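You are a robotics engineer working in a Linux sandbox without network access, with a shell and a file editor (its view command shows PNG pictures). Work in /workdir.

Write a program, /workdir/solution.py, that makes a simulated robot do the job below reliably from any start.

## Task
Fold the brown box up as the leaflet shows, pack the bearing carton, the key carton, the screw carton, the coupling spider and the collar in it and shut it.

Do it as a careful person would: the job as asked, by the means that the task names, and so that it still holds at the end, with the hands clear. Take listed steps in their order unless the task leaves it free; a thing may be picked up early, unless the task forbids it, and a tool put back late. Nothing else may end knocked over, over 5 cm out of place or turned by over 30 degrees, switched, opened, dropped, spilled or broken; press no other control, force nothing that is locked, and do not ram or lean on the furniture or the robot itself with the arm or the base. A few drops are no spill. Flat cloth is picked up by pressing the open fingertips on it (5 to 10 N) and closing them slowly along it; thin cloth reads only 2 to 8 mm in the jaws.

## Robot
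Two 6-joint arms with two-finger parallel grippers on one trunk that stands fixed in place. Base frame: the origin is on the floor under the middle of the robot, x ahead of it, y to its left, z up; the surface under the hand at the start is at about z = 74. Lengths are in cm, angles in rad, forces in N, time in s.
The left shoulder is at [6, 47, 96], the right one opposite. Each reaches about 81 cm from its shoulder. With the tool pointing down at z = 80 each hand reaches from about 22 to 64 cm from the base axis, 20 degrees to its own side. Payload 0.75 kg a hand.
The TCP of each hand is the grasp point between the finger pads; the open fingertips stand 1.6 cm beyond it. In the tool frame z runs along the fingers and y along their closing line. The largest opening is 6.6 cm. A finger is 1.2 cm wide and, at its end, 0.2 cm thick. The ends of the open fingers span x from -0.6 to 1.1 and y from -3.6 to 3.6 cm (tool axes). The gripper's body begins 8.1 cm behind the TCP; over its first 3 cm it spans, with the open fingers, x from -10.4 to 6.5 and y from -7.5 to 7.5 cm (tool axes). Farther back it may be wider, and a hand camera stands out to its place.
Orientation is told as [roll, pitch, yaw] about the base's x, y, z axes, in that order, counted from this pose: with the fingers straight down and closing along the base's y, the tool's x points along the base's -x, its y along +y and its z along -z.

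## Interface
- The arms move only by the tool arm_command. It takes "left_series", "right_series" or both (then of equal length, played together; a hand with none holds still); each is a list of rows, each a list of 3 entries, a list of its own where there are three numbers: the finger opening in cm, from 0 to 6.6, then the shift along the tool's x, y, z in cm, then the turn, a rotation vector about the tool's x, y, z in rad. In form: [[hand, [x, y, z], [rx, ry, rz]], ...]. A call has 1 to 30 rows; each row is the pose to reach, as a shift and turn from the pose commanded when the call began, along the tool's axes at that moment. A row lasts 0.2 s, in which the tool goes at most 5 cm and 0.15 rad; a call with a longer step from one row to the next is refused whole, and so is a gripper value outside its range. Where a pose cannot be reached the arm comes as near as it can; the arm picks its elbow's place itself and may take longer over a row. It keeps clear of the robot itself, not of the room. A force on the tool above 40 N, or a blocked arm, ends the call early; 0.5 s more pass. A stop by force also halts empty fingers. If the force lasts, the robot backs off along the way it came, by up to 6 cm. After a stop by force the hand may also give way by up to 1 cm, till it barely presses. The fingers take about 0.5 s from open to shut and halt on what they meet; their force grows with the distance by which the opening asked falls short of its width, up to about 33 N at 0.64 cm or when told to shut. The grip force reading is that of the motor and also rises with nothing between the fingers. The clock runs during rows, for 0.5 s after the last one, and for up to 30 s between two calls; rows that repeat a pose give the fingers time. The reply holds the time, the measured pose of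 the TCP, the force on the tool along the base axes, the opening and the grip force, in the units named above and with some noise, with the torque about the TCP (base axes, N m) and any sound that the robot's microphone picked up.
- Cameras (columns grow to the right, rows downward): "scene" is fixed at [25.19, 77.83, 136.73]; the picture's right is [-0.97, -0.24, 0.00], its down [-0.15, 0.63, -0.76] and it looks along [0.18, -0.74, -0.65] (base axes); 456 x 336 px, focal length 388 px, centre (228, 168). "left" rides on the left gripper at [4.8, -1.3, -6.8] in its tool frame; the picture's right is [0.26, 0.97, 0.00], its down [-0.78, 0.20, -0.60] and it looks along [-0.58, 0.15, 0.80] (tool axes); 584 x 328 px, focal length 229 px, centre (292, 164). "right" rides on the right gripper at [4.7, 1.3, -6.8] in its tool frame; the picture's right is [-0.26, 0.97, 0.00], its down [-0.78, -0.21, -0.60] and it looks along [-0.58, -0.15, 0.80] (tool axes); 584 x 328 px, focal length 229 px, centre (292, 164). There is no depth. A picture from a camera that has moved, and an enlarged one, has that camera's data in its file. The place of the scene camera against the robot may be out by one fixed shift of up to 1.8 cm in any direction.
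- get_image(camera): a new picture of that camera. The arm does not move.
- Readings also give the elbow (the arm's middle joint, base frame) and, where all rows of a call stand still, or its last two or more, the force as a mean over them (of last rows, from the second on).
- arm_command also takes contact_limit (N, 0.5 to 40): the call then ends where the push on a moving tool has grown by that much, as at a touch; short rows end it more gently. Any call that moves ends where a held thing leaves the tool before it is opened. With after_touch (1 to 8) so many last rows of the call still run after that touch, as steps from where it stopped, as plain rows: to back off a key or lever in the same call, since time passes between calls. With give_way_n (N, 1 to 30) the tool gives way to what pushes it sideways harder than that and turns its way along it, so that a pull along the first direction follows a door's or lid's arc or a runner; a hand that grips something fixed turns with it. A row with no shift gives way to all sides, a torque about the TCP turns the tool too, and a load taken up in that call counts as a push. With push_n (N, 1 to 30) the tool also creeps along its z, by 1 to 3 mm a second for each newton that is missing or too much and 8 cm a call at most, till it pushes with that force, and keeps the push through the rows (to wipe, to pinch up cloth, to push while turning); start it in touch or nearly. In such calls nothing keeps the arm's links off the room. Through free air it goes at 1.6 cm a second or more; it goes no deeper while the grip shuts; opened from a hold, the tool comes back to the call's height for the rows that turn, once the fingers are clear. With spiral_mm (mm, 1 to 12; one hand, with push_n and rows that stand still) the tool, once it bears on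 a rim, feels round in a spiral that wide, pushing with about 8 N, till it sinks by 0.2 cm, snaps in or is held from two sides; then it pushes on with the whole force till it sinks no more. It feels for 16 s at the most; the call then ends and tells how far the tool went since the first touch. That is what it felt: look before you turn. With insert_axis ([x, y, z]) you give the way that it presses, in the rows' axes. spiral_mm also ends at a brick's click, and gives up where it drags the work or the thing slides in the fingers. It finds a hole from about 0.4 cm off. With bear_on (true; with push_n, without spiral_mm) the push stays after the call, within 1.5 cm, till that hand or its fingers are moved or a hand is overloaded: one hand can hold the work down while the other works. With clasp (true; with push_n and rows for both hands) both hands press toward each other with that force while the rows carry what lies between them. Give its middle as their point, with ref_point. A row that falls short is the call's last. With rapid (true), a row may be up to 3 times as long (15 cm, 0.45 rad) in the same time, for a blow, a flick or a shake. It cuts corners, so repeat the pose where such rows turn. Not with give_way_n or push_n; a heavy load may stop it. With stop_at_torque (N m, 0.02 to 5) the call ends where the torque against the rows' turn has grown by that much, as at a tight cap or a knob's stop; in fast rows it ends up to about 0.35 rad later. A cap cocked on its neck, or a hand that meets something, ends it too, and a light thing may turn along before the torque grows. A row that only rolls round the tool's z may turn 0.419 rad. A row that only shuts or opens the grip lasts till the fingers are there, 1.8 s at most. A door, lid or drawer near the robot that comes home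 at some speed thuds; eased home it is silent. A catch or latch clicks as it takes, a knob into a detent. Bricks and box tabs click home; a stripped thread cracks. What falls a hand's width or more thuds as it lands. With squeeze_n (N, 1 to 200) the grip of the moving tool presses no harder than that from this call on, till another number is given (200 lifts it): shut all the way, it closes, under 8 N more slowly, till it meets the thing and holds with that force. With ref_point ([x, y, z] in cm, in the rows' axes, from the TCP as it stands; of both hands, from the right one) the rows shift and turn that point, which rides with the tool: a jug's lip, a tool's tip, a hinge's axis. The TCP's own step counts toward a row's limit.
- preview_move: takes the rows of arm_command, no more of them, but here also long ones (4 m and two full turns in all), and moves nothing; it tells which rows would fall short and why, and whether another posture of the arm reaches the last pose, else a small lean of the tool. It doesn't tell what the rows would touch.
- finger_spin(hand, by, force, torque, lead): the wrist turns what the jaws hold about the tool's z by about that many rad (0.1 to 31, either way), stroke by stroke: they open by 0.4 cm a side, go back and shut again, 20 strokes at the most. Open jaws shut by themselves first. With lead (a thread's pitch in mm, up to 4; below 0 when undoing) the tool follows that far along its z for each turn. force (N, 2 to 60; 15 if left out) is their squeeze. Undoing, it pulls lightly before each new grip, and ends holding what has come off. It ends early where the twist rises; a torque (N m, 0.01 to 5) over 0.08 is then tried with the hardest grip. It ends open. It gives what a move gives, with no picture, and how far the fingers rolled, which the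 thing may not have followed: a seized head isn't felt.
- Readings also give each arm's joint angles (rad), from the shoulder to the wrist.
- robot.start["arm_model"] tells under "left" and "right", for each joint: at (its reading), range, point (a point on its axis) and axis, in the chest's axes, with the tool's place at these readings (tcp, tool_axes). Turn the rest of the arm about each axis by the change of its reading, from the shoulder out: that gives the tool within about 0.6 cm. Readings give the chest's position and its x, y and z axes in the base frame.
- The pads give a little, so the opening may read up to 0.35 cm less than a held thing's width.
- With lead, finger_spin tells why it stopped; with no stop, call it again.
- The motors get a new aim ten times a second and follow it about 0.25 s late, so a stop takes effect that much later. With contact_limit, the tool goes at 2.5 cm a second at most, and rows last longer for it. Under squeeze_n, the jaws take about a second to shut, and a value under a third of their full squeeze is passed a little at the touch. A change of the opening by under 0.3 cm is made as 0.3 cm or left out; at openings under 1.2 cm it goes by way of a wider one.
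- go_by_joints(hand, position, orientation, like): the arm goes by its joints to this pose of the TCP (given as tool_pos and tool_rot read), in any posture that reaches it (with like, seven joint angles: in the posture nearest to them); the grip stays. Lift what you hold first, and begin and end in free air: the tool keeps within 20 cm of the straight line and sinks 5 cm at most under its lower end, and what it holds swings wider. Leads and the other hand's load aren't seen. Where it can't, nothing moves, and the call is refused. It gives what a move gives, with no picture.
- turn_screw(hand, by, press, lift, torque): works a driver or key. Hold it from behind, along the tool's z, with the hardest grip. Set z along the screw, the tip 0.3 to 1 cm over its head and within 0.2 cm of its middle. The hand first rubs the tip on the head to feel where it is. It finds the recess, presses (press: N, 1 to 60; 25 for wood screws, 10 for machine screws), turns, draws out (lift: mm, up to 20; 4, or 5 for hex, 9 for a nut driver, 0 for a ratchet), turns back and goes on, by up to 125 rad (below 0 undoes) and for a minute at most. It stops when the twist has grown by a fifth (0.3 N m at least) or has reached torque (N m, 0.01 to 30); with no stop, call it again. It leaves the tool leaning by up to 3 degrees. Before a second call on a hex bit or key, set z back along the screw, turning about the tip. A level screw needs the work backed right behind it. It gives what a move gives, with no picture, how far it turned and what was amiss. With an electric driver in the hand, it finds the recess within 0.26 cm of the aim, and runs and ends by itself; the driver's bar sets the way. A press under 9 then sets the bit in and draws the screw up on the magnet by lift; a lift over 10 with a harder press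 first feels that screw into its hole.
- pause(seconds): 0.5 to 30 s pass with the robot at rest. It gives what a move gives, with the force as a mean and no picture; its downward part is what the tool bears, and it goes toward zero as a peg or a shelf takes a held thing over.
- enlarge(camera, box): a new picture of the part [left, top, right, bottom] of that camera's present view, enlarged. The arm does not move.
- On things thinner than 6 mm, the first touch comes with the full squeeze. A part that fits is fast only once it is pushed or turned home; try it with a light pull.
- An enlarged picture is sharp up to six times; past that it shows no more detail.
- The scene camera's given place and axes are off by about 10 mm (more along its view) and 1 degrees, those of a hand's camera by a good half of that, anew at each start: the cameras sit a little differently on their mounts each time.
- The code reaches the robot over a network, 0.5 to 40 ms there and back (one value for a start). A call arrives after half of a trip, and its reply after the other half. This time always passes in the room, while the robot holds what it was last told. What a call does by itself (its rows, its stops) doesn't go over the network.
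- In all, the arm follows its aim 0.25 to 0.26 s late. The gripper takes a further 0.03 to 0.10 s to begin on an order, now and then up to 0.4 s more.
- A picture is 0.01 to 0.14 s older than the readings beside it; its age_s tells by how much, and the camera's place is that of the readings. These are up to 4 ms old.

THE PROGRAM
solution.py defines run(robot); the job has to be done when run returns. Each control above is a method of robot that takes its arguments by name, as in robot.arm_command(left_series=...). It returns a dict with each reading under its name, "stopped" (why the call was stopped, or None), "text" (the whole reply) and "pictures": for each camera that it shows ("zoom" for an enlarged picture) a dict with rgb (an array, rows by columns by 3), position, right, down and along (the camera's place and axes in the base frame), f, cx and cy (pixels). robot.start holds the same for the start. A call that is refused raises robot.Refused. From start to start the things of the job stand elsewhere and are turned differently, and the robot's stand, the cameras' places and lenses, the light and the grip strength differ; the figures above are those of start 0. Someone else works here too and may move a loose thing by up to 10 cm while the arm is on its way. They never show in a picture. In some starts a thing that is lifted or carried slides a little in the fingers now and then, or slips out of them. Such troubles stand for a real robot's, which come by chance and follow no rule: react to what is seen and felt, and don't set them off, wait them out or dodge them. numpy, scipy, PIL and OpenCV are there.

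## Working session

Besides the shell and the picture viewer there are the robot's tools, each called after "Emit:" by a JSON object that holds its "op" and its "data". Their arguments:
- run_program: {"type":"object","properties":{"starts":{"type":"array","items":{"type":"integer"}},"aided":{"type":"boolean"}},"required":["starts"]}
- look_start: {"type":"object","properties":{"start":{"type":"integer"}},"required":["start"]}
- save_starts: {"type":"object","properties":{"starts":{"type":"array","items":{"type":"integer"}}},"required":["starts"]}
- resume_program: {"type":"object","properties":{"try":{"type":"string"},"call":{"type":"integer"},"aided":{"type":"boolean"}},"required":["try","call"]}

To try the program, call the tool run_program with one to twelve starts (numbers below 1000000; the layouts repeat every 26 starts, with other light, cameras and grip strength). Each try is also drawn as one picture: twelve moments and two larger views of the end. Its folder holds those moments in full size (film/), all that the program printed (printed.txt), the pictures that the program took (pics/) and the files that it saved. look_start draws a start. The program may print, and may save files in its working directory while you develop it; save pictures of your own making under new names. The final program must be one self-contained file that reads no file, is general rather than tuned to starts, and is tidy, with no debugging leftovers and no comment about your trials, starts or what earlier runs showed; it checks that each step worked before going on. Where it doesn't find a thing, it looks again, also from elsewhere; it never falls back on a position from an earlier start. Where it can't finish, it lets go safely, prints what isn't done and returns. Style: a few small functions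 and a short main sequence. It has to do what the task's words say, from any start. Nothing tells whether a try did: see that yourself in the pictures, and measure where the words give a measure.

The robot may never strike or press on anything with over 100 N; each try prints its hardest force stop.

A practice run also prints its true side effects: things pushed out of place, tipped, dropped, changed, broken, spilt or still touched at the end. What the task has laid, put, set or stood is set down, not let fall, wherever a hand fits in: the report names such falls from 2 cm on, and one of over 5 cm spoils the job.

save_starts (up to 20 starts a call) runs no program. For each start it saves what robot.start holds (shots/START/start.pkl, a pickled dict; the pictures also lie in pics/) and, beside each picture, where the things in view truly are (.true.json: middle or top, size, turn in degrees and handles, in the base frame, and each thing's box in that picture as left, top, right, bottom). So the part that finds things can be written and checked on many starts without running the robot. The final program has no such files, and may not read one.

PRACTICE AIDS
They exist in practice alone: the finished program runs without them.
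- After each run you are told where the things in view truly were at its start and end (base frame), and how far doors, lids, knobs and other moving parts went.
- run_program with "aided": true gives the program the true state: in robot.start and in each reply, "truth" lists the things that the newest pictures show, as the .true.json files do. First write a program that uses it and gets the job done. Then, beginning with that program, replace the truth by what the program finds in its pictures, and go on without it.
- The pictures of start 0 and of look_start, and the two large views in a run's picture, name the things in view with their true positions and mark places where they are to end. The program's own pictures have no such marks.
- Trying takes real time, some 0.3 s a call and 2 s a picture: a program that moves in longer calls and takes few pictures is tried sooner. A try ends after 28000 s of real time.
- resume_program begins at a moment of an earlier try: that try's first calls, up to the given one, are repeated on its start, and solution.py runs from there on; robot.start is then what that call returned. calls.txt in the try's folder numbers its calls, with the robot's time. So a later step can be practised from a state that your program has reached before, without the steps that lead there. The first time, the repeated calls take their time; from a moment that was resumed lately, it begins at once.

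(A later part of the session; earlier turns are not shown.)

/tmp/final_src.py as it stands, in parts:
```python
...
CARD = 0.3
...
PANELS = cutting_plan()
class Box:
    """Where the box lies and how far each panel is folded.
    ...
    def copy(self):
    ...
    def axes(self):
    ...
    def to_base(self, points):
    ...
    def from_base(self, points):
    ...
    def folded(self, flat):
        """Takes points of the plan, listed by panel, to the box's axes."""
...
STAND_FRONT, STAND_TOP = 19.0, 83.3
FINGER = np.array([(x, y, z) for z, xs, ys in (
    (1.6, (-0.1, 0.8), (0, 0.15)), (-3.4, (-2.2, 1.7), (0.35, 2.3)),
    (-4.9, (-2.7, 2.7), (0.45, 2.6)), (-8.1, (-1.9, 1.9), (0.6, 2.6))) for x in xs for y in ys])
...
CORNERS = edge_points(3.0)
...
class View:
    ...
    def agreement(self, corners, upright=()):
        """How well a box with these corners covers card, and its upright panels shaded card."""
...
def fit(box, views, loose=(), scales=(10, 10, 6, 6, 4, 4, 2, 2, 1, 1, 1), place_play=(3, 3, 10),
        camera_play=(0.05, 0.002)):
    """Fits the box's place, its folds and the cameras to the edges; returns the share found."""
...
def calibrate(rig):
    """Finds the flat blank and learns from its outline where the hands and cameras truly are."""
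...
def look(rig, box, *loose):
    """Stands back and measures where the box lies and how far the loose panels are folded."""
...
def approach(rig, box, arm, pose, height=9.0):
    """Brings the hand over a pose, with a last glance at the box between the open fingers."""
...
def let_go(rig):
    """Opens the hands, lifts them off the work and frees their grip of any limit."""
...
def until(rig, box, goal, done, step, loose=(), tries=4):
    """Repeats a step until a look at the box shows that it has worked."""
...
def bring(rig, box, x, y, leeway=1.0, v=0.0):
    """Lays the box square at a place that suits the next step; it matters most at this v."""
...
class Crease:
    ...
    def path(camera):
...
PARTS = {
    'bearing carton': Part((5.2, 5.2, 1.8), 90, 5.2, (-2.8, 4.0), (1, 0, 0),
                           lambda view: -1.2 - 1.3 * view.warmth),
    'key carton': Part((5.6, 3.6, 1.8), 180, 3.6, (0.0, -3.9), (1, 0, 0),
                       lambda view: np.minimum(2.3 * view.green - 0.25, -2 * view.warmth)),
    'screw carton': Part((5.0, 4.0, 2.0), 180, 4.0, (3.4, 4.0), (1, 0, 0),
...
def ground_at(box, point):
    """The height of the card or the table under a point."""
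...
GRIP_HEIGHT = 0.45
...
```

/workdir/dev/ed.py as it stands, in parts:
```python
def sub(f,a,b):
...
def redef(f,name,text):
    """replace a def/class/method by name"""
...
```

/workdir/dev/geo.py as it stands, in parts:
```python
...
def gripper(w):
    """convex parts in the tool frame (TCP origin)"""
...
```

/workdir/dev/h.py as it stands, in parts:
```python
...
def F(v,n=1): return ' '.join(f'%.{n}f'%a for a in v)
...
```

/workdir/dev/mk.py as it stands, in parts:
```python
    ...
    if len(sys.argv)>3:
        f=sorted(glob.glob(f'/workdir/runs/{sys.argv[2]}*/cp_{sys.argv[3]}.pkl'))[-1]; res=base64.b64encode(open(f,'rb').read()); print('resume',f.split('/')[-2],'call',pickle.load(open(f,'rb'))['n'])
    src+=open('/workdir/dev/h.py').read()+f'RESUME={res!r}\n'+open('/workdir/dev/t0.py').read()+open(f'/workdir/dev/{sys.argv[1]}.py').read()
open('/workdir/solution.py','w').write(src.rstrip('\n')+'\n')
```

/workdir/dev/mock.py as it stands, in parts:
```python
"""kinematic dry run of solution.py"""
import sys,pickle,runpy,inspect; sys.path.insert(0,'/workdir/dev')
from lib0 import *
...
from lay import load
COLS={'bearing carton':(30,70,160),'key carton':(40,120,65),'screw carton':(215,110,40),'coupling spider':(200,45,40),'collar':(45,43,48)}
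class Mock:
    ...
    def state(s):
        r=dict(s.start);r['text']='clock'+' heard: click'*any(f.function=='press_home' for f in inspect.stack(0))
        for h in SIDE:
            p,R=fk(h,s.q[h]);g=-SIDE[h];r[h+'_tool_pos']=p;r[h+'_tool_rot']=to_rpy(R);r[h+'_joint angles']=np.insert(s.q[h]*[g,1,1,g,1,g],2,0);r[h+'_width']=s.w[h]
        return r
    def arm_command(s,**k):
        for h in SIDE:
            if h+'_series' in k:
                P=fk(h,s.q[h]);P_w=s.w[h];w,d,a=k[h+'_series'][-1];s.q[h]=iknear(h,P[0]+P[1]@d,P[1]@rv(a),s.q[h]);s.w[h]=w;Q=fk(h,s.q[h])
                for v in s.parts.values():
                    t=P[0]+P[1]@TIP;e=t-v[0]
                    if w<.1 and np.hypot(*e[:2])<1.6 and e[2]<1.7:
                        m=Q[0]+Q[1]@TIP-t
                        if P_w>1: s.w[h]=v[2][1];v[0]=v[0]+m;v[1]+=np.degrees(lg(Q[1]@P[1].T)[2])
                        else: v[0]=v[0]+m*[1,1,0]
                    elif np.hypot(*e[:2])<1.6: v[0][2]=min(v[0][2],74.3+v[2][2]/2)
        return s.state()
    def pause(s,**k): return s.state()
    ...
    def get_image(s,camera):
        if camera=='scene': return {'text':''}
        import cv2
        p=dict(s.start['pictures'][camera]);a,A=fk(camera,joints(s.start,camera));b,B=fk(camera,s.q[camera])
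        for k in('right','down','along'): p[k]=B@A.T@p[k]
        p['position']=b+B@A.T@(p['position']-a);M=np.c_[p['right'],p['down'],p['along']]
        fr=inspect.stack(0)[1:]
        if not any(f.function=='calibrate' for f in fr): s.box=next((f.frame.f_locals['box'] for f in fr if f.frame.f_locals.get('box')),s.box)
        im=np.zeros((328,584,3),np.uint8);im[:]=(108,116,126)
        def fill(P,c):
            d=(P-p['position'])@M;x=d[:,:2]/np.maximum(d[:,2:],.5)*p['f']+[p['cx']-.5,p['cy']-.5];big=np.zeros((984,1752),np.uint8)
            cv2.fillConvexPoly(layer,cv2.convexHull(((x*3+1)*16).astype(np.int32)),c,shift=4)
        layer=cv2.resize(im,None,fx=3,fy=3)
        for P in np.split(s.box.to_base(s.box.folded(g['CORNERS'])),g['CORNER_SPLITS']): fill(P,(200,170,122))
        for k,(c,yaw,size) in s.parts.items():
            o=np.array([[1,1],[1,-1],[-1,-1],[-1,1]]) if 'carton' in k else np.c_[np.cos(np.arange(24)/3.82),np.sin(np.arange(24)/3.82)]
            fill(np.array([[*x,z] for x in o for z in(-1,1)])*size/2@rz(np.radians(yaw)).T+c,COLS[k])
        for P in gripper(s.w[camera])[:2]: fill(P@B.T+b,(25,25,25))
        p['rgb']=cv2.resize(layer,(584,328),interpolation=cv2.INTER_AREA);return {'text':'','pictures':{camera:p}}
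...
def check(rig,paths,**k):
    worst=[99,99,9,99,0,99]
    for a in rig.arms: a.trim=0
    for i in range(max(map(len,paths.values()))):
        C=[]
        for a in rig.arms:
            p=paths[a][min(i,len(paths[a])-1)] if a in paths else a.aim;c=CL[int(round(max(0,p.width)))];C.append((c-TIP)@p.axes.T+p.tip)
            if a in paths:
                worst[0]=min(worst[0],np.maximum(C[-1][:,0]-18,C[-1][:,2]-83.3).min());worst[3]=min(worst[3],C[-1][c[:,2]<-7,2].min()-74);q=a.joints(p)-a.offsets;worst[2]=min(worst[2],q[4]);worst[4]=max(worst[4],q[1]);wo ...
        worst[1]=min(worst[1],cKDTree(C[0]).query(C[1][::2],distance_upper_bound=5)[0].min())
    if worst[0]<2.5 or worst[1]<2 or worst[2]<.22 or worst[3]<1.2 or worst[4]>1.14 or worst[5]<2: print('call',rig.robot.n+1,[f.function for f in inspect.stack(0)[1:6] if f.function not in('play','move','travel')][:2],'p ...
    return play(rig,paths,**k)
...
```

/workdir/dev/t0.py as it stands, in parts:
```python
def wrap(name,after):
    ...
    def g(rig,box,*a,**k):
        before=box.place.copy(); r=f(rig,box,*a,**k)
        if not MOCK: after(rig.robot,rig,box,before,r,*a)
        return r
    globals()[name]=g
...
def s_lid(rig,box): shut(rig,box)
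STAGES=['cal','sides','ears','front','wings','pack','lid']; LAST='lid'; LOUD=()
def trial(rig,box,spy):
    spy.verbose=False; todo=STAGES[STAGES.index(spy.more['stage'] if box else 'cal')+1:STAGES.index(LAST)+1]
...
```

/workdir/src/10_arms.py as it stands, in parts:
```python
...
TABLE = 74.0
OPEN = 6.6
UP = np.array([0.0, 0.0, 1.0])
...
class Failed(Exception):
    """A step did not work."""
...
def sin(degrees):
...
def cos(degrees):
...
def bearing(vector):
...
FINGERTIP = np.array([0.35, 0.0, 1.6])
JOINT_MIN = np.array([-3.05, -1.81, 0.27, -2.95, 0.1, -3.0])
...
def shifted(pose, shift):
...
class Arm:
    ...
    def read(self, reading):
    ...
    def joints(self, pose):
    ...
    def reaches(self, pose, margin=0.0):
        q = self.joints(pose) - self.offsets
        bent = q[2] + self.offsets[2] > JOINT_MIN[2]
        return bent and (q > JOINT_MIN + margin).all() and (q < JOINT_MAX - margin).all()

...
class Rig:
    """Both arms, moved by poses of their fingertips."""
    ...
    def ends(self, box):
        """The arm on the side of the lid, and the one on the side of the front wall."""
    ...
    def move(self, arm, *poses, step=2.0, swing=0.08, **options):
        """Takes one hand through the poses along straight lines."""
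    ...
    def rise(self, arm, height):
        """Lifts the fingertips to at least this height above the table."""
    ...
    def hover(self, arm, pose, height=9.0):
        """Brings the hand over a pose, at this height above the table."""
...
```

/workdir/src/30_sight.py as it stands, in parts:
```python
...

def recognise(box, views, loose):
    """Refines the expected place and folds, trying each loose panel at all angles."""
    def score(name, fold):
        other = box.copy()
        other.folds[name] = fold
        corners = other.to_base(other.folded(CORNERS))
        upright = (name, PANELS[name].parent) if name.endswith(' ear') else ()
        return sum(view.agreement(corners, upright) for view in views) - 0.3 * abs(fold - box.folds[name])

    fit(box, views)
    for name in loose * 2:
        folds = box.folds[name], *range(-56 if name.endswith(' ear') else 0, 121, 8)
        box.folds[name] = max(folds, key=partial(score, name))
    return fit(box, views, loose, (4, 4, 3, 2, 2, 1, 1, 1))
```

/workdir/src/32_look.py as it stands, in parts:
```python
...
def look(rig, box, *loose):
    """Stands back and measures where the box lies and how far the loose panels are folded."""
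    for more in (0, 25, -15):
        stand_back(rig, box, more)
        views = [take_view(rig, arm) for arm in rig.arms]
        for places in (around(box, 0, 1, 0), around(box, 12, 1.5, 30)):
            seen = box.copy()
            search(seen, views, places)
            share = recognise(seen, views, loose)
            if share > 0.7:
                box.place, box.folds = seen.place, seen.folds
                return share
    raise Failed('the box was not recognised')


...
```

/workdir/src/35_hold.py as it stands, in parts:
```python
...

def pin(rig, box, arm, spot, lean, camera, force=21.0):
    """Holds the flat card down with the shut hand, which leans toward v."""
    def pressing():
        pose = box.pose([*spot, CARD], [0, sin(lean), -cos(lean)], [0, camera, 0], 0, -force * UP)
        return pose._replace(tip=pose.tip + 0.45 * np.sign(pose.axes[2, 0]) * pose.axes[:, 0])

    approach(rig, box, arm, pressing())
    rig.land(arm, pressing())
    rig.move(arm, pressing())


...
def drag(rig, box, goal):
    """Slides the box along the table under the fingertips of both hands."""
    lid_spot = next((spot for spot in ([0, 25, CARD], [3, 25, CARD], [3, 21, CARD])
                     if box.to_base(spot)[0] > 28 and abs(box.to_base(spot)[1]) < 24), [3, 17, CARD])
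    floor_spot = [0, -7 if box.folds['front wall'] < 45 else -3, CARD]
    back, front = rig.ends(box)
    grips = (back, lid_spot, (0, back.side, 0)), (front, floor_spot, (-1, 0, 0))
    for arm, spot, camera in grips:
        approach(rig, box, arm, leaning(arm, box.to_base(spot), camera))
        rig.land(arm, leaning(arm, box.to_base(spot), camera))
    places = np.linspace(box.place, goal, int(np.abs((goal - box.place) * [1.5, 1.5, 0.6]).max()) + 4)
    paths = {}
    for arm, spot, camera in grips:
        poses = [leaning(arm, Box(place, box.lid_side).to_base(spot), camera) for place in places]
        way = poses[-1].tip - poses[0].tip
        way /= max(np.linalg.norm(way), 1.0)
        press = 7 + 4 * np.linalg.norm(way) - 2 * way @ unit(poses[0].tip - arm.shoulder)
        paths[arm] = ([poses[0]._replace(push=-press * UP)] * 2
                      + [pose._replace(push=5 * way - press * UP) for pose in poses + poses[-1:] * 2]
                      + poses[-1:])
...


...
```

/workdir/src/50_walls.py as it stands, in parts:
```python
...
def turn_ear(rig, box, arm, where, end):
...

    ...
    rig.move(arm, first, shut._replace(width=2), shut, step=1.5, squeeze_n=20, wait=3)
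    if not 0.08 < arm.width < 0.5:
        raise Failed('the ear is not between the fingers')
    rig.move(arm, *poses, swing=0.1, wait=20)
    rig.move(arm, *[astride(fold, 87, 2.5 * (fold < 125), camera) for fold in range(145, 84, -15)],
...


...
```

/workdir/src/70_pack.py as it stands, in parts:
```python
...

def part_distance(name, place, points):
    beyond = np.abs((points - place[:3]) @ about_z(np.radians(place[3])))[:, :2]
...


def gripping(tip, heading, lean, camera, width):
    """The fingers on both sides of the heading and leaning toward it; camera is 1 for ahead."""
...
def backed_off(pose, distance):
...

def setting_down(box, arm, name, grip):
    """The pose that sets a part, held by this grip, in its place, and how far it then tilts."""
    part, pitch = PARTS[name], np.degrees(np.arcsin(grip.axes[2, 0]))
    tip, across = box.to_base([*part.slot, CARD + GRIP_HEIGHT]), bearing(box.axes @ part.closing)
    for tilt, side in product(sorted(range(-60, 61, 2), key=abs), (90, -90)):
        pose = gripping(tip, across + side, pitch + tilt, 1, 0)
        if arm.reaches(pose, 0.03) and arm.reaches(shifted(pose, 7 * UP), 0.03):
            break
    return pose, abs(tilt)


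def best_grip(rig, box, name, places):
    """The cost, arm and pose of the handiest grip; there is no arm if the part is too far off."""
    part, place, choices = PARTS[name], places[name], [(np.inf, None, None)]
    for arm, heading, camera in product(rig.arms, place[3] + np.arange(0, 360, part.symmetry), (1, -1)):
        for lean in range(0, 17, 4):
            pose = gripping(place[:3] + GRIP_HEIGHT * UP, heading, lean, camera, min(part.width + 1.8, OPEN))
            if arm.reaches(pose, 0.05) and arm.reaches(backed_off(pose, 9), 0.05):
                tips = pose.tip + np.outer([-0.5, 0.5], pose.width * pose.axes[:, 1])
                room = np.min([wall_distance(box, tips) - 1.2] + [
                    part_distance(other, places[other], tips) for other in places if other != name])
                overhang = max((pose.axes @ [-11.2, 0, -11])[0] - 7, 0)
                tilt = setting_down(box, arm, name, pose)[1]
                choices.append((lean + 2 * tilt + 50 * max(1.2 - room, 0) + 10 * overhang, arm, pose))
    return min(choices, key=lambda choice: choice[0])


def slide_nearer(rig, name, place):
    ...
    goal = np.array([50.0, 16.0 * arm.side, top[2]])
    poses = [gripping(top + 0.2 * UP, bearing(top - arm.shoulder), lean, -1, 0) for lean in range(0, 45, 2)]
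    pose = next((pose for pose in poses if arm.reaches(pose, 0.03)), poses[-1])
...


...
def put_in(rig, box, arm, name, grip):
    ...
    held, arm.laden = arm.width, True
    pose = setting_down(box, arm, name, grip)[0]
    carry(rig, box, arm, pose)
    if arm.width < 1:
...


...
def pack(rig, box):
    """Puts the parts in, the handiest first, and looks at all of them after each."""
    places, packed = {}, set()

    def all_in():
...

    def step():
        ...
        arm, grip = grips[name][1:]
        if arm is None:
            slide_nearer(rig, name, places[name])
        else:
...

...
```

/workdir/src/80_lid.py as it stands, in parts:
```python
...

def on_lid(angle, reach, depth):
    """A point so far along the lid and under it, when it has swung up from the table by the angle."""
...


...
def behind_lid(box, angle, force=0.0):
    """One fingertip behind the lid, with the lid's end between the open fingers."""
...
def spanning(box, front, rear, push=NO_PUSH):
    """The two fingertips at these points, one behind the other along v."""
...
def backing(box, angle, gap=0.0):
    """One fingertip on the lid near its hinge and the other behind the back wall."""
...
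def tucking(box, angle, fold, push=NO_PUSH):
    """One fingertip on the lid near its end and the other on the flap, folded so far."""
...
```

```bash
cd /workdir && cut -c1-140 runs/070_start17/out.txt | head -90
```

```text
606 s_up r e[0.0 -0.1 -0.0] F[0 -0 5] w0.20 g25 
607 s_up r e[0.0 -0.1 -0.1] F[-0 -2 9] w0.20 g25 
610 raise_back l e[-0.2 -0.2 -0.0] F[0 -2 6] w0.22 g15 
611 raise_back l e[-0.3 0.1 0.1] F[-6 14 -0] w0.22 g14 bw=67 fs=92 @33.7 -7.5 -1.6 tilt2
613 raise_back l e[0.1 -0.1 0.2] F[4 -7 -1] w3.02 g0 lid=-2 bw=23 nwg=90
CHECKPOINT up 614
619 s_backed l e[0.1 0.1 0.0] F[-5 3 3] w6.61 g0 flap=71
620 s_backed l e[0.3 0.1 0.0] F[-1 0 -4] w6.61 g0 flap=63
621 s_backed l e[0.1 0.1 -0.0] F[-1 1 -4] w6.61 g0 lid=1
622 s_backed l e[0.0 0.2 -0.1] F[-2 2 -4] w6.61 g0 lid=4
623 s_backed l e[-0.0 0.3 -0.2] F[-5 6 -1] w6.61 g0 lid=8
624 s_backed l e[0.1 0.3 -0.3] F[-5 8 -2] w6.61 g0 
625 s_backed r e[-0.3 -0.3 -0.8] F[3 1 -1] w2.38 g0 
626 s_backed r e[0.1 -0.0 0.1] F[5 1 -2] w2.38 g0 bw=90
627 s_backed l e[0.2 0.2 -0.2] F[-5 7 -0] w6.61 g0 lid=19
628 s_backed l e[0.1 0.3 -0.3] F[-5 8 -1] w6.61 g0 lid=29
629 s_backed l e[0.1 0.2 -0.3] F[-5 8 0] w6.58 g0 lid=40
630 s_backed l e[0.1 0.2 -0.2] F[-6 10 1] w6.58 g0 lid=50
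631 s_backed l e[-0.1 0.1 -0.3] F[6 -9 -1] w6.58 g0 lid=56
632 s_backed l e[-0.1 0.0 -0.0] F[6 -7 -1] w6.58 g0 
633 s_backed l e[-0.0 -0.1 0.2] F[5 -6 -0] w6.58 g0 lid=53
634 s_backed l e[0.0 -0.1 0.2] F[5 -6 -2] w6.61 g0 lid=50
636 s_backed l e[0.2 0.0 0.2] F[-3 5 3] w6.61 g0 lid=55
637 s_backed l e[-0.1 -0.2 0.2] F[0 -0 4] w6.61 g0 lid=59
CHECKPOINT backed 637
{'flap', 'far wing', 'near wing', 'back wall', 'near side', 'floor', 'far side', 'far back ear', 'lid', 'near back ear'}
642 s_lid r e[0.1 -0.0 0.1] F[0 0 3] w5.38 g0 lid=68
643 s_lid r e[-0.0 0.1 0.1] F[3 5 -2] w5.07 g0 
644 s_lid r e[0.0 0.4 0.3] F[3 4 -1] w4.79 g0 lid=71 bw=88 flap=74
645 s_lid r e[0.1 0.6 0.5] F[5 2 -1] w4.12 g0 lid=73 bw=85 flap=89
646 s_lid r e[0.1 0.9 0.9] F[-0 -1 2] w3.56 g1 flap=102 @33.7 -7.0 -2.3
647 s_lid r e[0.1 0.8 0.8] F[1 -1 4] w3.08 g1 flap=112
649 s_lid r e[0.1 0.8 0.8] F[1 -2 5] w3.08 g1 lid=77
650 s_lid r e[0.1 0.8 0.8] F[1 -1 4] w3.44 g2 lid=80 flap=108
651 s_lid r e[0.1 0.9 0.8] F[1 -0 3] w3.44 g2 lid=82 flap=106
653 s_lid r e[-0.0 0.2 0.2] F[-5 -5 2] w5.88 g0 lid=84 flap=91
654 s_lid r e[-0.3 -0.2 -0.6] F[4 6 -1] w5.88 g1 lid=90 bw=87 flap=89
655 s_lid r e[-0.4 -0.3 -0.9] F[3 6 -2] w5.88 g0 lid=94 flap=86
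656 s_lid r e[-0.3 -0.3 -0.6] F[2 4 2] w6.10 g0 @33.7 -6.7 -2.6
657 s_lid l e[0.0 -0.0 -0.2] F[4 -5 -3] w6.61 g0 
{'inner wall': 89.3, 'wall top': 89.9, 'front wall': 89.4, 'near front ear': 89.6, 'lid': 94.6, 'back wall': 87.5, 'far front ear': 89.6, 'f
{'lid': 94.6, 'flap': 85.0}
{'lid': 94.6, 'flap': 85.0}
{'lid': 94.6, 'flap': 85.0}
{'lid': 94.6, 'flap': 85.0}
{'inner wall': 89.3, 'wall top': 89.9, 'front wall': 89.4, 'near front ear': 89.6, 'lid': 94.6, 'back wall': 87.5, 'far front ear': 89.6, 'f
CHECKPOINT lid 672
```

```bash
cd /workdir && cat > /tmp/e.py <<'EOF'
import sys; sys.path.insert(0,'/workdir/dev')
from ed import *
sub('70',"def part_distance(",'''def wall_room(box, pose):
    """The gap between the fingers and the walls, at the height of the rim."""
    corners = FINGER[:8] + [0, pose.width / 2, 0] - FINGERTIP
    fingers = box.from_base(pose.tip + np.array([corners, corners * [1, -1, 1]]) @ pose.axes.T)
    low, high = fingers[:, :4], fingers[:, 4:]
    beyond = np.abs(low + (high - low) * (5 - low[..., 2:]) / (high - low)[..., 2:])[..., :2].max(2) - 8.15
    return (-beyond if ground_at(box, pose.tip) > TABLE else beyond).min()


def part_distance(''')
redef('70','setting_down','''
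def setting_down(box, arm, name, grip):
    """The cost and the pose of the best way to set a part, held by this grip, in its place."""
    part, pitch, choices = PARTS[name], np.degrees(np.arcsin(grip.axes[2, 0])), [(np.inf, grip)]
    tip, across = box.to_base([*part.slot, CARD + GRIP_HEIGHT]), bearing(box.axes @ part.closing)
    for tilt, side in product(range(-12, 13, 2), (90, -90)):
        pose = gripping(tip, across + side, pitch + tilt, 1, part.width)
        if arm.reaches(pose, 0.04) and arm.reaches(shifted(pose, 7 * UP), 0.04):
            choices.append((2 * abs(tilt) + 40 * max(0.4 - wall_room(box, pose), 0), pose._replace(width=0)))
    return min(choices, key=lambda choice: choice[0])
''')
redef('70','best_grip','''
def best_grip(rig, box, name, places):
    """The cost, arm and pose of the handiest grip; there is no arm if the part is too far off."""
    part, place, choices = PARTS[name], places[name], [(np.inf, None, None)]
    for arm, heading, camera in product(rig.arms, place[3] + np.arange(0, 360, part.symmetry), (1, -1)):
        for lean in range(0, 17, 4):
            pose = gripping(place[:3] + GRIP_HEIGHT * UP, heading, lean, camera, min(part.width + 1.8, OPEN))
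            if arm.reaches(pose, 0.05) and arm.reaches(backed_off(pose, 9), 0.05):
                tips = pose.tip + np.outer([-0.5, 0.5], pose.width * pose.axes[:, 1])
                room = min([1.2, wall_room(box, pose) + 0.5]
                           + [part_distance(other, places[other], tips).min() for other in set(places) - {name}])
                overhang = max((pose.axes @ [-11.2, 0, -11])[0] - 7, 0)
                cost = lean + 50 * (1.2 - room) + 10 * overhang + setting_down(box, arm, name, pose)[0]
                choices.append((cost, arm, pose))
    return min(choices, key=lambda choice: choice[0])
''')
sub('70',"setting_down(box, arm, name, grip)[0]\n    carry","setting_down(box, arm, name, grip)[1]\n    carry")
sub('70',"lean, -1, 0) for lean in range(0, 45, 2)]","lean, -1, 2.6) for lean in range(0, 45, 2)]")
sub('35',"floor_spot = [0, -7 if box.folds['front wall'] < 45 else -3, CARD]","floor_spot = [0, -7, CARD] if box.folds['front wall'] < 45 else [0.7, 0.2, CARD]")
redef('80','raise_back','''
def steady(rig, box, arm):
    """Holds the box down by its far wall."""
    def astride():
        return box.pose([8.15, -3.5, 3.3], [0, sin(32), -cos(32)], [0, 1, 0], 2.4)

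    approach(rig, box, arm, astride())
    rig.move(arm, astride(), astride()._replace(width=0), wait=4)
    check_card(arm, 'wall')
    rig.move(arm, astride()._replace(width=0, push=-6 * UP))


def withdraw(rig, box, arm):
    """Lets go of the wall and clears the way for the lid."""
    pose = shifted(arm.aim, 0)._replace(width=2.4)
    rig.move(arm, pose, wait=3)
    rig.move(arm, backed_off(pose, 4), shifted(pose, box.axes @ [0, -15, 8]))


def raise_back(rig, box):
    """Lifts back wall and lid by the rear of a wing, far enough to stay up."""
    def holding(angle, width=0):
        return box.pose(on_lid(angle, 6.0, 2.0) - [7.7, 0, 0], [0, sin(angle / 3), -cos(angle / 3)],
                        [0, 1, 0], width, 3 * np.array([0, cos(angle + 45), sin(angle + 45)]) * (angle > 0))

    back, front = rig.ends(box)
    bring(rig, box, *LID_STATIONS[box.lid_side], 1.5)
    steady(rig, box, front)
    approach(rig, box, back, holding(0, 3))
    rig.move(back, holding(0, 3), holding(0), squeeze_n=15, wait=4)
    check_card(back, 'wing')
    rig.move(back, *map(holding, range(5, 71, 5)))
    rig.robot.pause(seconds=5)
    rig.move(back, holding(55), holding(40), holding(40, 3), squeeze_n=200, wait=3)
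    rig.rise(back, 18)
    withdraw(rig, box, front)
    box.folds['back wall'] = 23
''')
sub('80',"def on_lid(","LID_STATIONS = {1: (37, -14), -1: (35, -3)}\n\n\ndef on_lid(")
open('/workdir/src/80_lid.py','a').write('''

def lid_angle(box):
    return box.folds['back wall'] + box.folds['lid']


def swing_lid(rig, box):
    """Pushes the lid over from behind and ends with that hand across its hinge."""
    back, front = rig.ends(box)
    start = min(lid_angle(box) - 6, 135)
    end = box.folded({name: np.array([[0, 29.75, 0]]) for name in PANELS})[list(PANELS).index('lid')]
    offset = box.axes @ (end - on_lid(lid_angle(box), 16.3, 0))

    def pushing(angle):
        return shifted(behind_lid(box, angle), offset * np.interp(angle - start, [5, 35], [1, 0]))

    if start < 70:
        steady(rig, box, front)
    beyond = shifted(pushing(start), box.axes @ [0, 7 * cos(start), 7 * sin(start)])
    rig.hover(back, beyond, max(20, end[2] + 8))
    rig.move(back, beyond, pushing(start))
    if start < 70:
        rig.move(back, *map(pushing, np.linspace(start, 100, 10)), step=1.0)
        withdraw(rig, box, front)
    rig.move(back, *map(pushing, np.linspace(start if start >= 70 else 100, 140, 7)), step=1.0)
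    rig.move(back, *[spanning(box, on_lid(145, reach + 6.5, -0.8), on_lid(145, reach, -0.15))
                     for reach in (12, 8, 4, 0)], step=1.0)
    rig.move(back, backing(box, 148, 1.2), backing(box, 152, 0.2), step=0.7)


def tuck_flap(rig, box, arm):
    """Bends the flap under, far enough to pass behind the front wall, and lowers it in."""
    rig.hover(arm, tucking(box, 158, 50), 18)
    for angle, fold, push in ((158, 50, 0), (158, 65, 0), (158, 80, 3), (158, 95, 6), (158, 110, 9),
                              (160, 120, 10), (164, 120, 10), (168, 115, 10), (171, 110, 10)):
        rig.move(arm, tucking(box, angle, fold, np.array([0, push, 0])), step=0.6)
    rig.move(arm, spanning(box, on_lid(172, 19.5, -0.6), on_lid(172, 13.5, -0.15)), step=0.6)


def press_lid(rig, box, arm):
    """Presses the lid down with one fingertip till the other meets the top of the front wall."""
    for height, force in ((6.8, 0), (6.0, 5), (5.1, 10)):
        rig.move(arm, box.pose([0, -6.6, height], -UP, [-1, 0, 0], 3.5, -force * UP), step=0.4)


def close_lid(rig, box):
    back, front = rig.ends(box)
    if lid_angle(box) < 168:
        swing_lid(rig, box)
        tuck_flap(rig, box, front)
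        press_lid(rig, box, front)
        rig.move(back, shifted(back.aim, box.axes @ [0, 2, 2]), shifted(back.aim, box.axes @ [0, 6, 8]))
    else:
        rig.hover(front, box.pose([0, -6.6, 7], -UP, [-1, 0, 0], 3.5), 12)
        press_lid(rig, box, front)
    rig.robot.pause(seconds=5)
    box.folds.update({'back wall': 88, 'lid': 92, 'flap': 88})


def shut(rig, box):
    hinges = 'back wall', 'lid'
    until(rig, box, 'raise the back wall', lambda: lid_angle(box) > 14, partial(raise_back, rig, box), hinges)
    until(rig, box, 'shut the lid', lambda: lid_angle(box) > 177, partial(close_lid, rig, box), hinges)
''')
sub('35',"def pin(",'''def check_card(arm, what):
    if not 0.08 < arm.width < 0.6:
        raise Failed(f'the {what} is not between the fingers')


def pin(''')
sub('50',"""    if not 0.08 < arm.width < 0.5:
        raise Failed('the ear is not between the fingers')
""","    check_card(arm, 'ear')\n")
redef('30','recognise','''
def recognise(box, views, loose):
    """Refines the expected place and folds, trying the loose panels at all angles."""
    def score(folds):
        other = box.copy()
        other.folds.update(folds)
        corners = other.to_base(other.folded(CORNERS))
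        upright = [panel for name in folds if name.endswith(' ear') for panel in (name, PANELS[name].parent)]
        return (sum(view.agreement(corners, upright) for view in views)
                - 0.3 * sum(abs(fold - box.folds[name]) for name, fold in folds.items()))

    def angles(name):
        return box.folds[name], *range(-56 if name.endswith(' ear') else 0, 121, 8)

    for _ in range(2):
        for names in [loose] if len(loose) < 3 else zip(loose):
            box.folds.update(max((dict(zip(names, folds)) for folds in product(*map(angles, names))), key=score))
        fit(box, views, (), (10, 10, 6, 4, 2, 1))
    return fit(box, views, loose, (4, 4, 3, 2, 2, 1, 1, 1))
''')
open('/workdir/src/90_main.py','w').write('''

# ---------------------------------------------------------------------------------------- main

def run(robot):
    rig = Rig(robot)
    jobs = {'folding the box': fold_box, 'packing the parts': pack, 'shutting the lid': shut}
    try:
        box = calibrate(rig)
        look(rig, box)
        for job in list(jobs):
            jobs[job](rig, box)
            del jobs[job]
    except (Failed, robot.Refused) as trouble:
        let_go(rig)
        print(f'Gave up: {trouble}. Not done: {", ".join(jobs)}.')
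''')
open('/workdir/dev/t7.py','w').write("LAST='lid'\n")
open('/workdir/dev/t0.py','a').write('''
def _parts(s,rig,box,before,r):
    o=[]
    for k in PARTS:
        t=s.things.get(k); m=PARTS[k].symmetry
        if k not in r: o.append(k[:3]+' MISSING '+F(t['centre']))
        elif t:
            e=np.r_[r[k][:2]-t['centre'][:2]-(box.place-s.place)[:2],((r[k][3]-t['yaw']+m/2)%m-m/2)*(k!='collar')/10]
            if np.abs(e).max()>.55 or t['tilt']>3: o.append(k[:3]+' err '+F(e)+f" tilt{t['tilt']}")
    print(s.n,'PARTS',*o)
wrap('find_parts',_parts)
wrap('put_in',lambda s,rig,box,before,r,arm,k,g:print(s.n,'PUT',k[:3],arm.name[0],'off',F(Box(s.place,s.side).from_base(np.array(s.things[k]['centre']))[:2]-PARTS[k].slot),'yaw',s.things[k]['yaw']))
wrap('pick_up',lambda s,rig,box,before,r,arm,k,*a:print(s.n,'PICK',k[:3],'w %.2f'%arm.width))
''')
EOF
python /tmp/e.py; python dev/mk.py t7 077_start4 wings && python dev/mock.py 4 31.5 | cut -c1-150;  python dev/mk.py t7 077_start46 wings && python dev/mock.py 20 | cut -c1-150
```

```text
resume 077_start46 call 663
While trying to pack the parts: the right hand cannot reach that far
While trying to pack the parts: the right hand cannot reach that far
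While trying to pack the parts: the right hand cannot reach that far
While trying to pack the parts: the right hand cannot reach that far
While trying to pack the parts: the right hand cannot reach that far
While trying to pack the parts: the right hand cannot reach that far
While trying to pack the parts: the right hand cannot reach that far
While trying to pack the parts: the right hand cannot reach that far
While trying to pack the parts: the right hand cannot reach that far
While trying to pack the parts: the right hand cannot reach that far
While trying to pack the parts: the right hand cannot reach that far
While trying to pack the parts: the right hand cannot reach that far
While trying to pack the parts: the right hand cannot reach that far
While trying to pack the parts: the right hand cannot reach that far
While trying to pack the parts: the right hand cannot reach that far
FAILED could not pack the parts ['run', 'trial', 's_pack', 'pack', 'until']
resume 077_start46 call 663
While trying to pack the parts: the right hand cannot reach that far
While trying to pack the parts: the right hand cannot reach that far
While trying to pack the parts: the right hand cannot reach that far
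While trying to pack the parts: the right hand cannot reach that far
While trying to pack the parts: the right hand cannot reach that far
While trying to pack the parts: the right hand cannot reach that far
While trying to pack the parts: the right hand cannot reach that far
While trying to pack the parts: the right hand cannot reach that far
While trying to pack the parts: the right hand cannot reach that far
While trying to pack the parts: the right hand cannot reach that far
While trying to pack the parts: the right hand cannot reach that far
While trying to pack the parts: the right hand cannot reach that far
While trying to pack the parts: the right hand cannot reach that far
While trying to pack the parts: the right hand cannot reach that far
While trying to pack the parts: the right hand cannot reach that far
FAILED could not pack the parts ['run', 'trial', 's_pack', 'pack', 'until']
```

```bash
cd /workdir && cat > /tmp/e.py <<'EOF'
import sys; sys.path.insert(0,'/workdir/dev')
from ed import *
sub('/workdir/dev/mk.py',".pkl'))[-1]",".pkl'),key=len)[0]")
open('/workdir/dev/t0.py','a').write('''
_let_go=let_go
def let_go(rig):
    print('   at',rig.robot.n,[f'{f.name}:{f.line[:60]}' for f in traceback.extract_tb(sys.exc_info()[2]) if f.name not in('until','g','step','play','move','travel')][-2:]); _let_go(rig)
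''')
EOF
python /tmp/e.py; python dev/mk.py t7 077_start4 wings && python dev/mock.py 4 31.5 | cut -c1-190 | head -30;  python dev/mk.py t7 077_start46 wings && python dev/mock.py 20 | cut -c1-190 | head -4
```

```text
resume 077_start4 call 676
call 689 ['drag', 'until'] platform 5.8 hands 99.0 q5 0.47 body z 8.2 q2 0.73 key 1.6
call 690 ['rise', 'stand_back'] platform 5.8 hands 99.0 q5 0.54 body z 10.6 q2 0.39 key 1.8
While trying to pack the parts: the right hand cannot reach that far
   at 786 ['pick_up:rig.move(arm, backed_off(grip, 6), backed_off(grip, 2.5), wa']
While trying to pack the parts: the right hand cannot reach that far
   at 833 ['pick_up:rig.move(arm, backed_off(grip, 6), backed_off(grip, 2.5), wa']
While trying to pack the parts: the right hand cannot reach that far
   at 880 ['pick_up:rig.move(arm, backed_off(grip, 6), backed_off(grip, 2.5), wa']
While trying to pack the parts: the right hand cannot reach that far
   at 927 ['pick_up:rig.move(arm, backed_off(grip, 6), backed_off(grip, 2.5), wa']
While trying to pack the parts: the right hand cannot reach that far
   at 974 ['pick_up:rig.move(arm, backed_off(grip, 6), backed_off(grip, 2.5), wa']
While trying to pack the parts: the right hand cannot reach that far
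   at 1021 ['pick_up:rig.move(arm, backed_off(grip, 6), backed_off(grip, 2.5), wa']
While trying to pack the parts: the right hand cannot reach that far
   at 1068 ['pick_up:rig.move(arm, backed_off(grip, 6), backed_off(grip, 2.5), wa']
While trying to pack the parts: the right hand cannot reach that far
   at 1115 ['pick_up:rig.move(arm, backed_off(grip, 6), backed_off(grip, 2.5), wa']
While trying to pack the parts: the right hand cannot reach that far
   at 1162 ['pick_up:rig.move(arm, backed_off(grip, 6), backed_off(grip, 2.5), wa']
While trying to pack the parts: the right hand cannot reach that far
   at 1209 ['pick_up:rig.move(arm, backed_off(grip, 6), backed_off(grip, 2.5), wa']
While trying to pack the parts: the right hand cannot reach that far
   at 1256 ['pick_up:rig.move(arm, backed_off(grip, 6), backed_off(grip, 2.5), wa']
While trying to pack the parts: the right hand cannot reach that far
   at 1303 ['pick_up:rig.move(arm, backed_off(grip, 6), backed_off(grip, 2.5), wa']
While trying to pack the parts: the right hand cannot reach that far
   at 1350 ['pick_up:rig.move(arm, backed_off(grip, 6), backed_off(grip, 2.5), wa']
While trying to pack the parts: the right hand cannot reach that far
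   at 1397 ['pick_up:rig.move(arm, backed_off(grip, 6), backed_off(grip, 2.5), wa']
resume 077_start46 call 663
While trying to pack the parts: the right hand cannot reach that far
   at 774 ['pick_up:rig.move(arm, backed_off(grip, 6), backed_off(grip, 2.5), wa']
While trying to pack the parts: the right hand cannot reach that far
   at 823 ['pick_up:rig.move(arm, backed_off(grip, 6), backed_off(grip, 2.5), wa']
```

```bash
cd /workdir && cat > /tmp/e.py <<'EOF'
import sys; sys.path.insert(0,'/workdir/dev')
from ed import *
sub('10',"""        q = self.joints(pose) - self.offsets
        bent = q[2] + self.offsets[2] > JOINT_MIN[2]
""","""        q = self.joints(pose) - self.offsets
        bent = q[2] + min(self.offsets[2], 0) > JOINT_MIN[2] + np.sqrt(margin)
""")
s=open('/workdir/dev/mock.py').read()
a=s.index("            o=np.array([[1,1]"); b=s.index("        for P in gripper(s.w[camera])")
open('/workdir/dev/mock.py','w').write(s[:a]+"            for P in g['part_corners'](k,np.array([*(c-[0,0,size[2]/2]),yaw])): fill(P,COLS[k])\n"+s[b:].replace("    worst=[99","    if rig.robot.n>int(sys.argv[3] if len(sys.argv)>3 else 1150): sys.exit('too long')\n    worst=[99"))
sub('/workdir/dev/mock.py',"(45,43,48)","(28,27,30)")
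sub('/workdir/dev/t0.py',"        if not MOCK: after(rig.robot,rig,box,before,r,*a)","        if not MOCK: after(rig.robot,rig,box,before,r,*a)\n        elif name=='find_parts' and len(r)<5: print(rig.robot.n,'missing',set(PARTS)-set(r))")
sub('70',"    places, packed = {}, set()\n","    places, packed, tried = {}, set(), []\n")
sub('70',"        if arm is None:\n","        tried.append(name)\n        if arm is None or not astray and tried.count(name) % 4 == 0:\n")
EOF
python /tmp/e.py; python dev/mk.py t7 077_start4 wings && python dev/mock.py 4 31.5 | cut -c1-190 | head -30;  python dev/mk.py t7 077_start46 wings && python dev/mock.py 20 | cut -c1-190 | head -30
```

```text
resume 077_start4 call 676
call 689 ['drag', 'until'] platform 5.8 hands 99.0 q5 0.47 body z 8.2 q2 0.73 key 1.6
call 690 ['rise', 'stand_back'] platform 5.8 hands 99.0 q5 0.54 body z 10.6 q2 0.39 key 1.8
call 779 ['slide_nearer', 'step'] platform 32.7 hands 99.0 q5 0.92 body z 7.5 q2 1.15 key 30.6
call 780 ['slide_nearer', 'step'] platform 21.4 hands 99.0 q5 0.42 body z 7.5 q2 1.15 key 30.6
call 793 ['slide_nearer', 'step'] platform 32.7 hands 99.0 q5 0.92 body z 7.5 q2 1.15 key 30.6
call 794 ['slide_nearer', 'step'] platform 21.4 hands 99.0 q5 0.42 body z 7.5 q2 1.15 key 30.6
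call 807 ['slide_nearer', 'step'] platform 32.7 hands 99.0 q5 0.92 body z 7.5 q2 1.15 key 30.6
call 808 ['slide_nearer', 'step'] platform 21.4 hands 99.0 q5 0.42 body z 7.5 q2 1.15 key 30.6
call 821 ['slide_nearer', 'step'] platform 32.7 hands 99.0 q5 0.92 body z 7.5 q2 1.15 key 30.6
call 822 ['slide_nearer', 'step'] platform 21.4 hands 99.0 q5 0.42 body z 7.5 q2 1.15 key 30.6
call 835 ['slide_nearer', 'step'] platform 32.7 hands 99.0 q5 0.91 body z 7.5 q2 1.15 key 30.7
call 836 ['slide_nearer', 'step'] platform 21.4 hands 99.0 q5 0.42 body z 7.5 q2 1.15 key 30.7
call 849 ['slide_nearer', 'step'] platform 32.8 hands 99.0 q5 0.92 body z 7.5 q2 1.16 key 30.6
call 850 ['slide_nearer', 'step'] platform 21.4 hands 99.0 q5 0.42 body z 7.5 q2 1.16 key 30.6
call 863 ['slide_nearer', 'step'] platform 32.7 hands 99.0 q5 0.92 body z 7.5 q2 1.15 key 30.6
call 864 ['slide_nearer', 'step'] platform 21.4 hands 99.0 q5 0.42 body z 7.5 q2 1.15 key 30.6
call 877 ['slide_nearer', 'step'] platform 32.7 hands 99.0 q5 0.92 body z 7.5 q2 1.15 key 30.6
call 878 ['slide_nearer', 'step'] platform 21.4 hands 99.0 q5 0.42 body z 7.5 q2 1.15 key 30.6
call 891 ['slide_nearer', 'step'] platform 32.8 hands 99.0 q5 0.92 body z 7.5 q2 1.15 key 30.6
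call 892 ['slide_nearer', 'step'] platform 21.4 hands 99.0 q5 0.42 body z 7.5 q2 1.15 key 30.6
call 905 ['slide_nearer', 'step'] platform 32.7 hands 99.0 q5 0.92 body z 7.5 q2 1.15 key 30.7
call 906 ['slide_nearer', 'step'] platform 21.4 hands 99.0 q5 0.42 body z 7.5 q2 1.15 key 30.7
call 919 ['slide_nearer', 'step'] platform 32.7 hands 99.0 q5 0.92 body z 7.5 q2 1.15 key 30.5
call 920 ['slide_nearer', 'step'] platform 21.4 hands 99.0 q5 0.42 body z 7.5 q2 1.15 key 30.5
call 933 ['slide_nearer', 'step'] platform 32.7 hands 99.0 q5 0.92 body z 7.5 q2 1.15 key 30.6
call 934 ['slide_nearer', 'step'] platform 21.4 hands 99.0 q5 0.42 body z 7.5 q2 1.15 key 30.6
call 947 ['slide_nearer', 'step'] platform 32.7 hands 99.0 q5 0.92 body z 7.5 q2 1.15 key 30.6
call 948 ['slide_nearer', 'step'] platform 21.4 hands 99.0 q5 0.42 body z 7.5 q2 1.15 key 30.6
FAILED could not pack the parts ['run', 'trial', 's_pack', 'pack', 'until']
resume 077_start46 call 663
call 724 ['put_in', 'g'] platform 0.5 hands 99.0 q5 1.26 body z 9.2 q2 1.11 key 21.9
call 725 ['put_in', 'g'] platform 0.5 hands 99.0 q5 1.26 body z 9.2 q2 1.11 key 21.9
FAILED could not pack the parts ['run', 'trial', 's_pack', 'pack', 'until']
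```

```bash
cd /workdir && cat > /tmp/e.py <<'EOF'
import sys; sys.path.insert(0,'/workdir/dev')
from ed import *
sub('35',"""    floor_spot = [0, -7, CARD] if box.folds['front wall'] < 45 else [0.7, 0.2, CARD]
""","""    floor_spot = [0, -7, CARD]
    if box.folds['front wall'] > 45:
        lid_spot, floor_spot = [0, 22, CARD], [0.7, 0.2, CARD]
""")
sub('70',"""            choices.append((2 * abs(tilt) + 40 * max(0.4 - wall_room(box, pose), 0), pose._replace(width=0)))
""","""            room = min(0.4, wall_room(box, pose), *np.max(hand_corners(pose)[:, ::2] - [STAND_FRONT, STAND_TOP], 1) - 2)
            choices.append((2 * abs(tilt) + 40 * (0.4 - room), pose._replace(width=0)))
""")
sub('70',"max((pose.axes @ [-11.2, 0, -11])[0] - 7, 0)","max(hand_corners(pose)[0, 0] - place[0] - 7, 0)")
sub('70',"def part_distance(",'''def hand_corners(pose):
    """The outermost points of the hand: its bracket, its camera and the ends of its rail."""
    return pose.tip + np.array([[-11.5, 0, -11], [6.5, 0, -9], [0, 7.5, -10], [0, -7.5, -10]]) @ pose.axes.T


def part_distance(''')
s=open('/workdir/dev/mock.py').read()
s=s.replace("if w<.1 and np.hypot","if w<2.7 and np.hypot").replace("if P_w>1: s.w","if P_w>1 and w<.1: s.w").replace("worst[4]>1.14","worst[4]>1.17")
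open('/workdir/dev/mock.py','w').write(s)
EOF
python /tmp/e.py; python dev/mk.py t7 077_start4 wings && python dev/mock.py 4 31.5 | cut -c1-190 | head -30;  python dev/mk.py t7 077_start46 wings && python dev/mock.py 20 | cut -c1-190 | head -30
```

```text
resume 077_start4 call 676
CHECKPOINT pack 841
While trying to raise the back wall: the wall is not between the fingers
   at 864 ["steady:check_card(arm, 'wall')", "check_card:raise Failed(f'the {what} is not between the fingers')"]
While trying to raise the back wall: the wall is not between the fingers
   at 876 ["steady:check_card(arm, 'wall')", "check_card:raise Failed(f'the {what} is not between the fingers')"]
While trying to raise the back wall: the wall is not between the fingers
   at 888 ["steady:check_card(arm, 'wall')", "check_card:raise Failed(f'the {what} is not between the fingers')"]
While trying to raise the back wall: the wall is not between the fingers
   at 900 ["steady:check_card(arm, 'wall')", "check_card:raise Failed(f'the {what} is not between the fingers')"]
FAILED could not raise the back wall ['run', 'trial', 's_lid', 'shut', 'until']
resume 077_start46 call 663
call 724 ['put_in', 'g'] platform 1.4 hands 99.0 q5 1.31 body z 9.4 q2 1.14 key 21.9
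call 725 ['put_in', 'g'] platform 1.4 hands 99.0 q5 1.31 body z 9.4 q2 1.14 key 21.9
FAILED could not pack the parts ['run', 'trial', 's_pack', 'pack', 'until']
```

```bash
cd /workdir && cat > /tmp/e.py <<'EOF'
import sys; sys.path.insert(0,'/workdir/dev')
from ed import *
sub('/workdir/dev/mock.py',"r[h+'_width']=s.w[h]","r[h+'_width']=max(s.w[h],.2)")
open('/workdir/dev/t0.py','a').write('''
_slide=slide_nearer
def slide_nearer(rig,name,place,*a): print(rig.robot.n,'SLIDE',name[:3],F(place)); _slide(rig,name,place,*a)
_pick=pick_up
def pick_up(rig,box,arm,name,place,grip):
    c,p=setting_down(box,arm,name,grip); print(rig.robot.n,'FETCH',name[:3],arm.name[0],F(place),'pitch %.0f -> %.0f cost %.0f'%(*np.degrees(np.arcsin([grip.axes[2,0],p.axes[2,0]])),c)); return _pick(rig,box,arm,name,place,grip)
''')
EOF
python /tmp/e.py; cat dev/geo.py | head -24; python dev/mk.py t7 077_start4 wings && python dev/mock.py 4 31.5 | cut -c1-190 | head -40;  python dev/mk.py t7 077_start46 wings && python dev/mock.py 20 | cut -c1-190 | head -12
```

```text
"""offline geometry: gripper, box, renderer"""
import numpy as np, cv2
from scipy.spatial import ConvexHull, cKDTree
from scipy.spatial.transform import Rotation as Rot
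from PIL import Image
def rv(v): return Rot.from_rotvec(v).as_matrix()
def cub(x0,x1,y0,y1,z0,z1): return np.array([[x,y,z] for x in(x0,x1) for y in(y0,y1) for z in(z0,z1)],float)
def gripper(w):
    """convex parts in the tool frame (TCP origin)"""
    P=[]
    for s in(1,-1):
        f=[]
        for z,x0,x1,y0,y1 in((1.6,-.1,.8,0,.15),(-3.4,-2.2,1.7,.35,2.3),(-4.9,-2.7,2.7,.45,2.6),(-5.6,-2.4,2.4,.5,2.6)):
            f+=[[x,s*(w/2+y),z] for x in(x0,x1) for y in(y0,y1)]
        P.append(np.array(f))
    for s in(1,-1): P.append(cub(-1.9,1.9,s*(w/2+.6),s*(w/2+2.6),-8.1,-5.6))
    P+=[cub(-3,3,-7.5,7.5,-10.6,-8.1),cub(3,6.5,-2.3,2.3,-9.9,-7.2),cub(-11.2,-3,-2.3,2.3,-13.6,-9.2),cub(-3.7,2.5,-2.5,2.5,-21,-10.6)]
    return P
def faces(P):
    H=ConvexHull(P);return [P[s] for s in H.simplices]
def cloud(parts,d=.5):
    o=[]
    for P in parts:
        for t in faces(P):
resume 077_start4 call 676
704 FETCH bea l 51.0 17.1 74.0 77.0 pitch 0 -> 0 cost 0
730 FETCH col r 60.5 -30.6 74.0 -2.0 pitch 0 -> 0 cost 0
753 FETCH cou r 60.2 -20.6 74.0 6.0 pitch 4 -> 4 cost 0
774 SLIDE key 61.3 -8.3 74.0 73.0
788 FETCH key r 51.8 -14.7 74.0 74.0 pitch 0 -> 0 cost 0
809 SLIDE scr 55.6 5.9 74.0 106.0
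823 FETCH scr l 51.8 15.0 74.0 106.0 pitch 0 -> 0 cost 0
CHECKPOINT pack 841
While trying to raise the back wall: the left hand cannot reach that far
   at 870 ['raise_back:rig.move(back, *map(holding, range(5, 71, 5)))']
While trying to raise the back wall: the left hand cannot reach that far
   at 888 ['raise_back:rig.move(back, *map(holding, range(5, 71, 5)))']
While trying to raise the back wall: the left hand cannot reach that far
   at 906 ['raise_back:rig.move(back, *map(holding, range(5, 71, 5)))']
While trying to raise the back wall: the left hand cannot reach that far
   at 924 ['raise_back:rig.move(back, *map(holding, range(5, 71, 5)))']
FAILED could not raise the back wall ['run', 'trial', 's_lid', 'shut', 'until']
resume 077_start46 call 663
689 FETCH bea l 53.0 25.5 74.0 18.0 pitch 0 -> 0 cost 0
711 FETCH cou r 57.1 -14.2 74.0 44.0 pitch 8 -> 4 cost 39
call 724 ['put_in', 'g'] platform 1.4 hands 99.0 q5 1.31 body z 9.4 q2 1.14 key 21.9
call 725 ['put_in', 'g'] platform 1.4 hands 99.0 q5 1.31 body z 9.4 q2 1.14 key 21.9
735 SLIDE key 57.0 7.5 74.0 103.0
751 FETCH key l 51.8 15.1 74.0 101.0 pitch 0 -> 0 cost 0
773 SLIDE scr 58.7 -2.7 74.0 159.0
789 FETCH scr r 52.0 -14.9 74.0 160.0 pitch -0 -> 0 cost 0
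813 SLIDE col 66.9 -23.8 74.0 -7.0
833 SLIDE col 51.6 -14.7 74.0 21.0
853 SLIDE col 51.4 -15.1 74.0 -11.0
873 SLIDE col 51.4 -15.1 74.0 26.0
```

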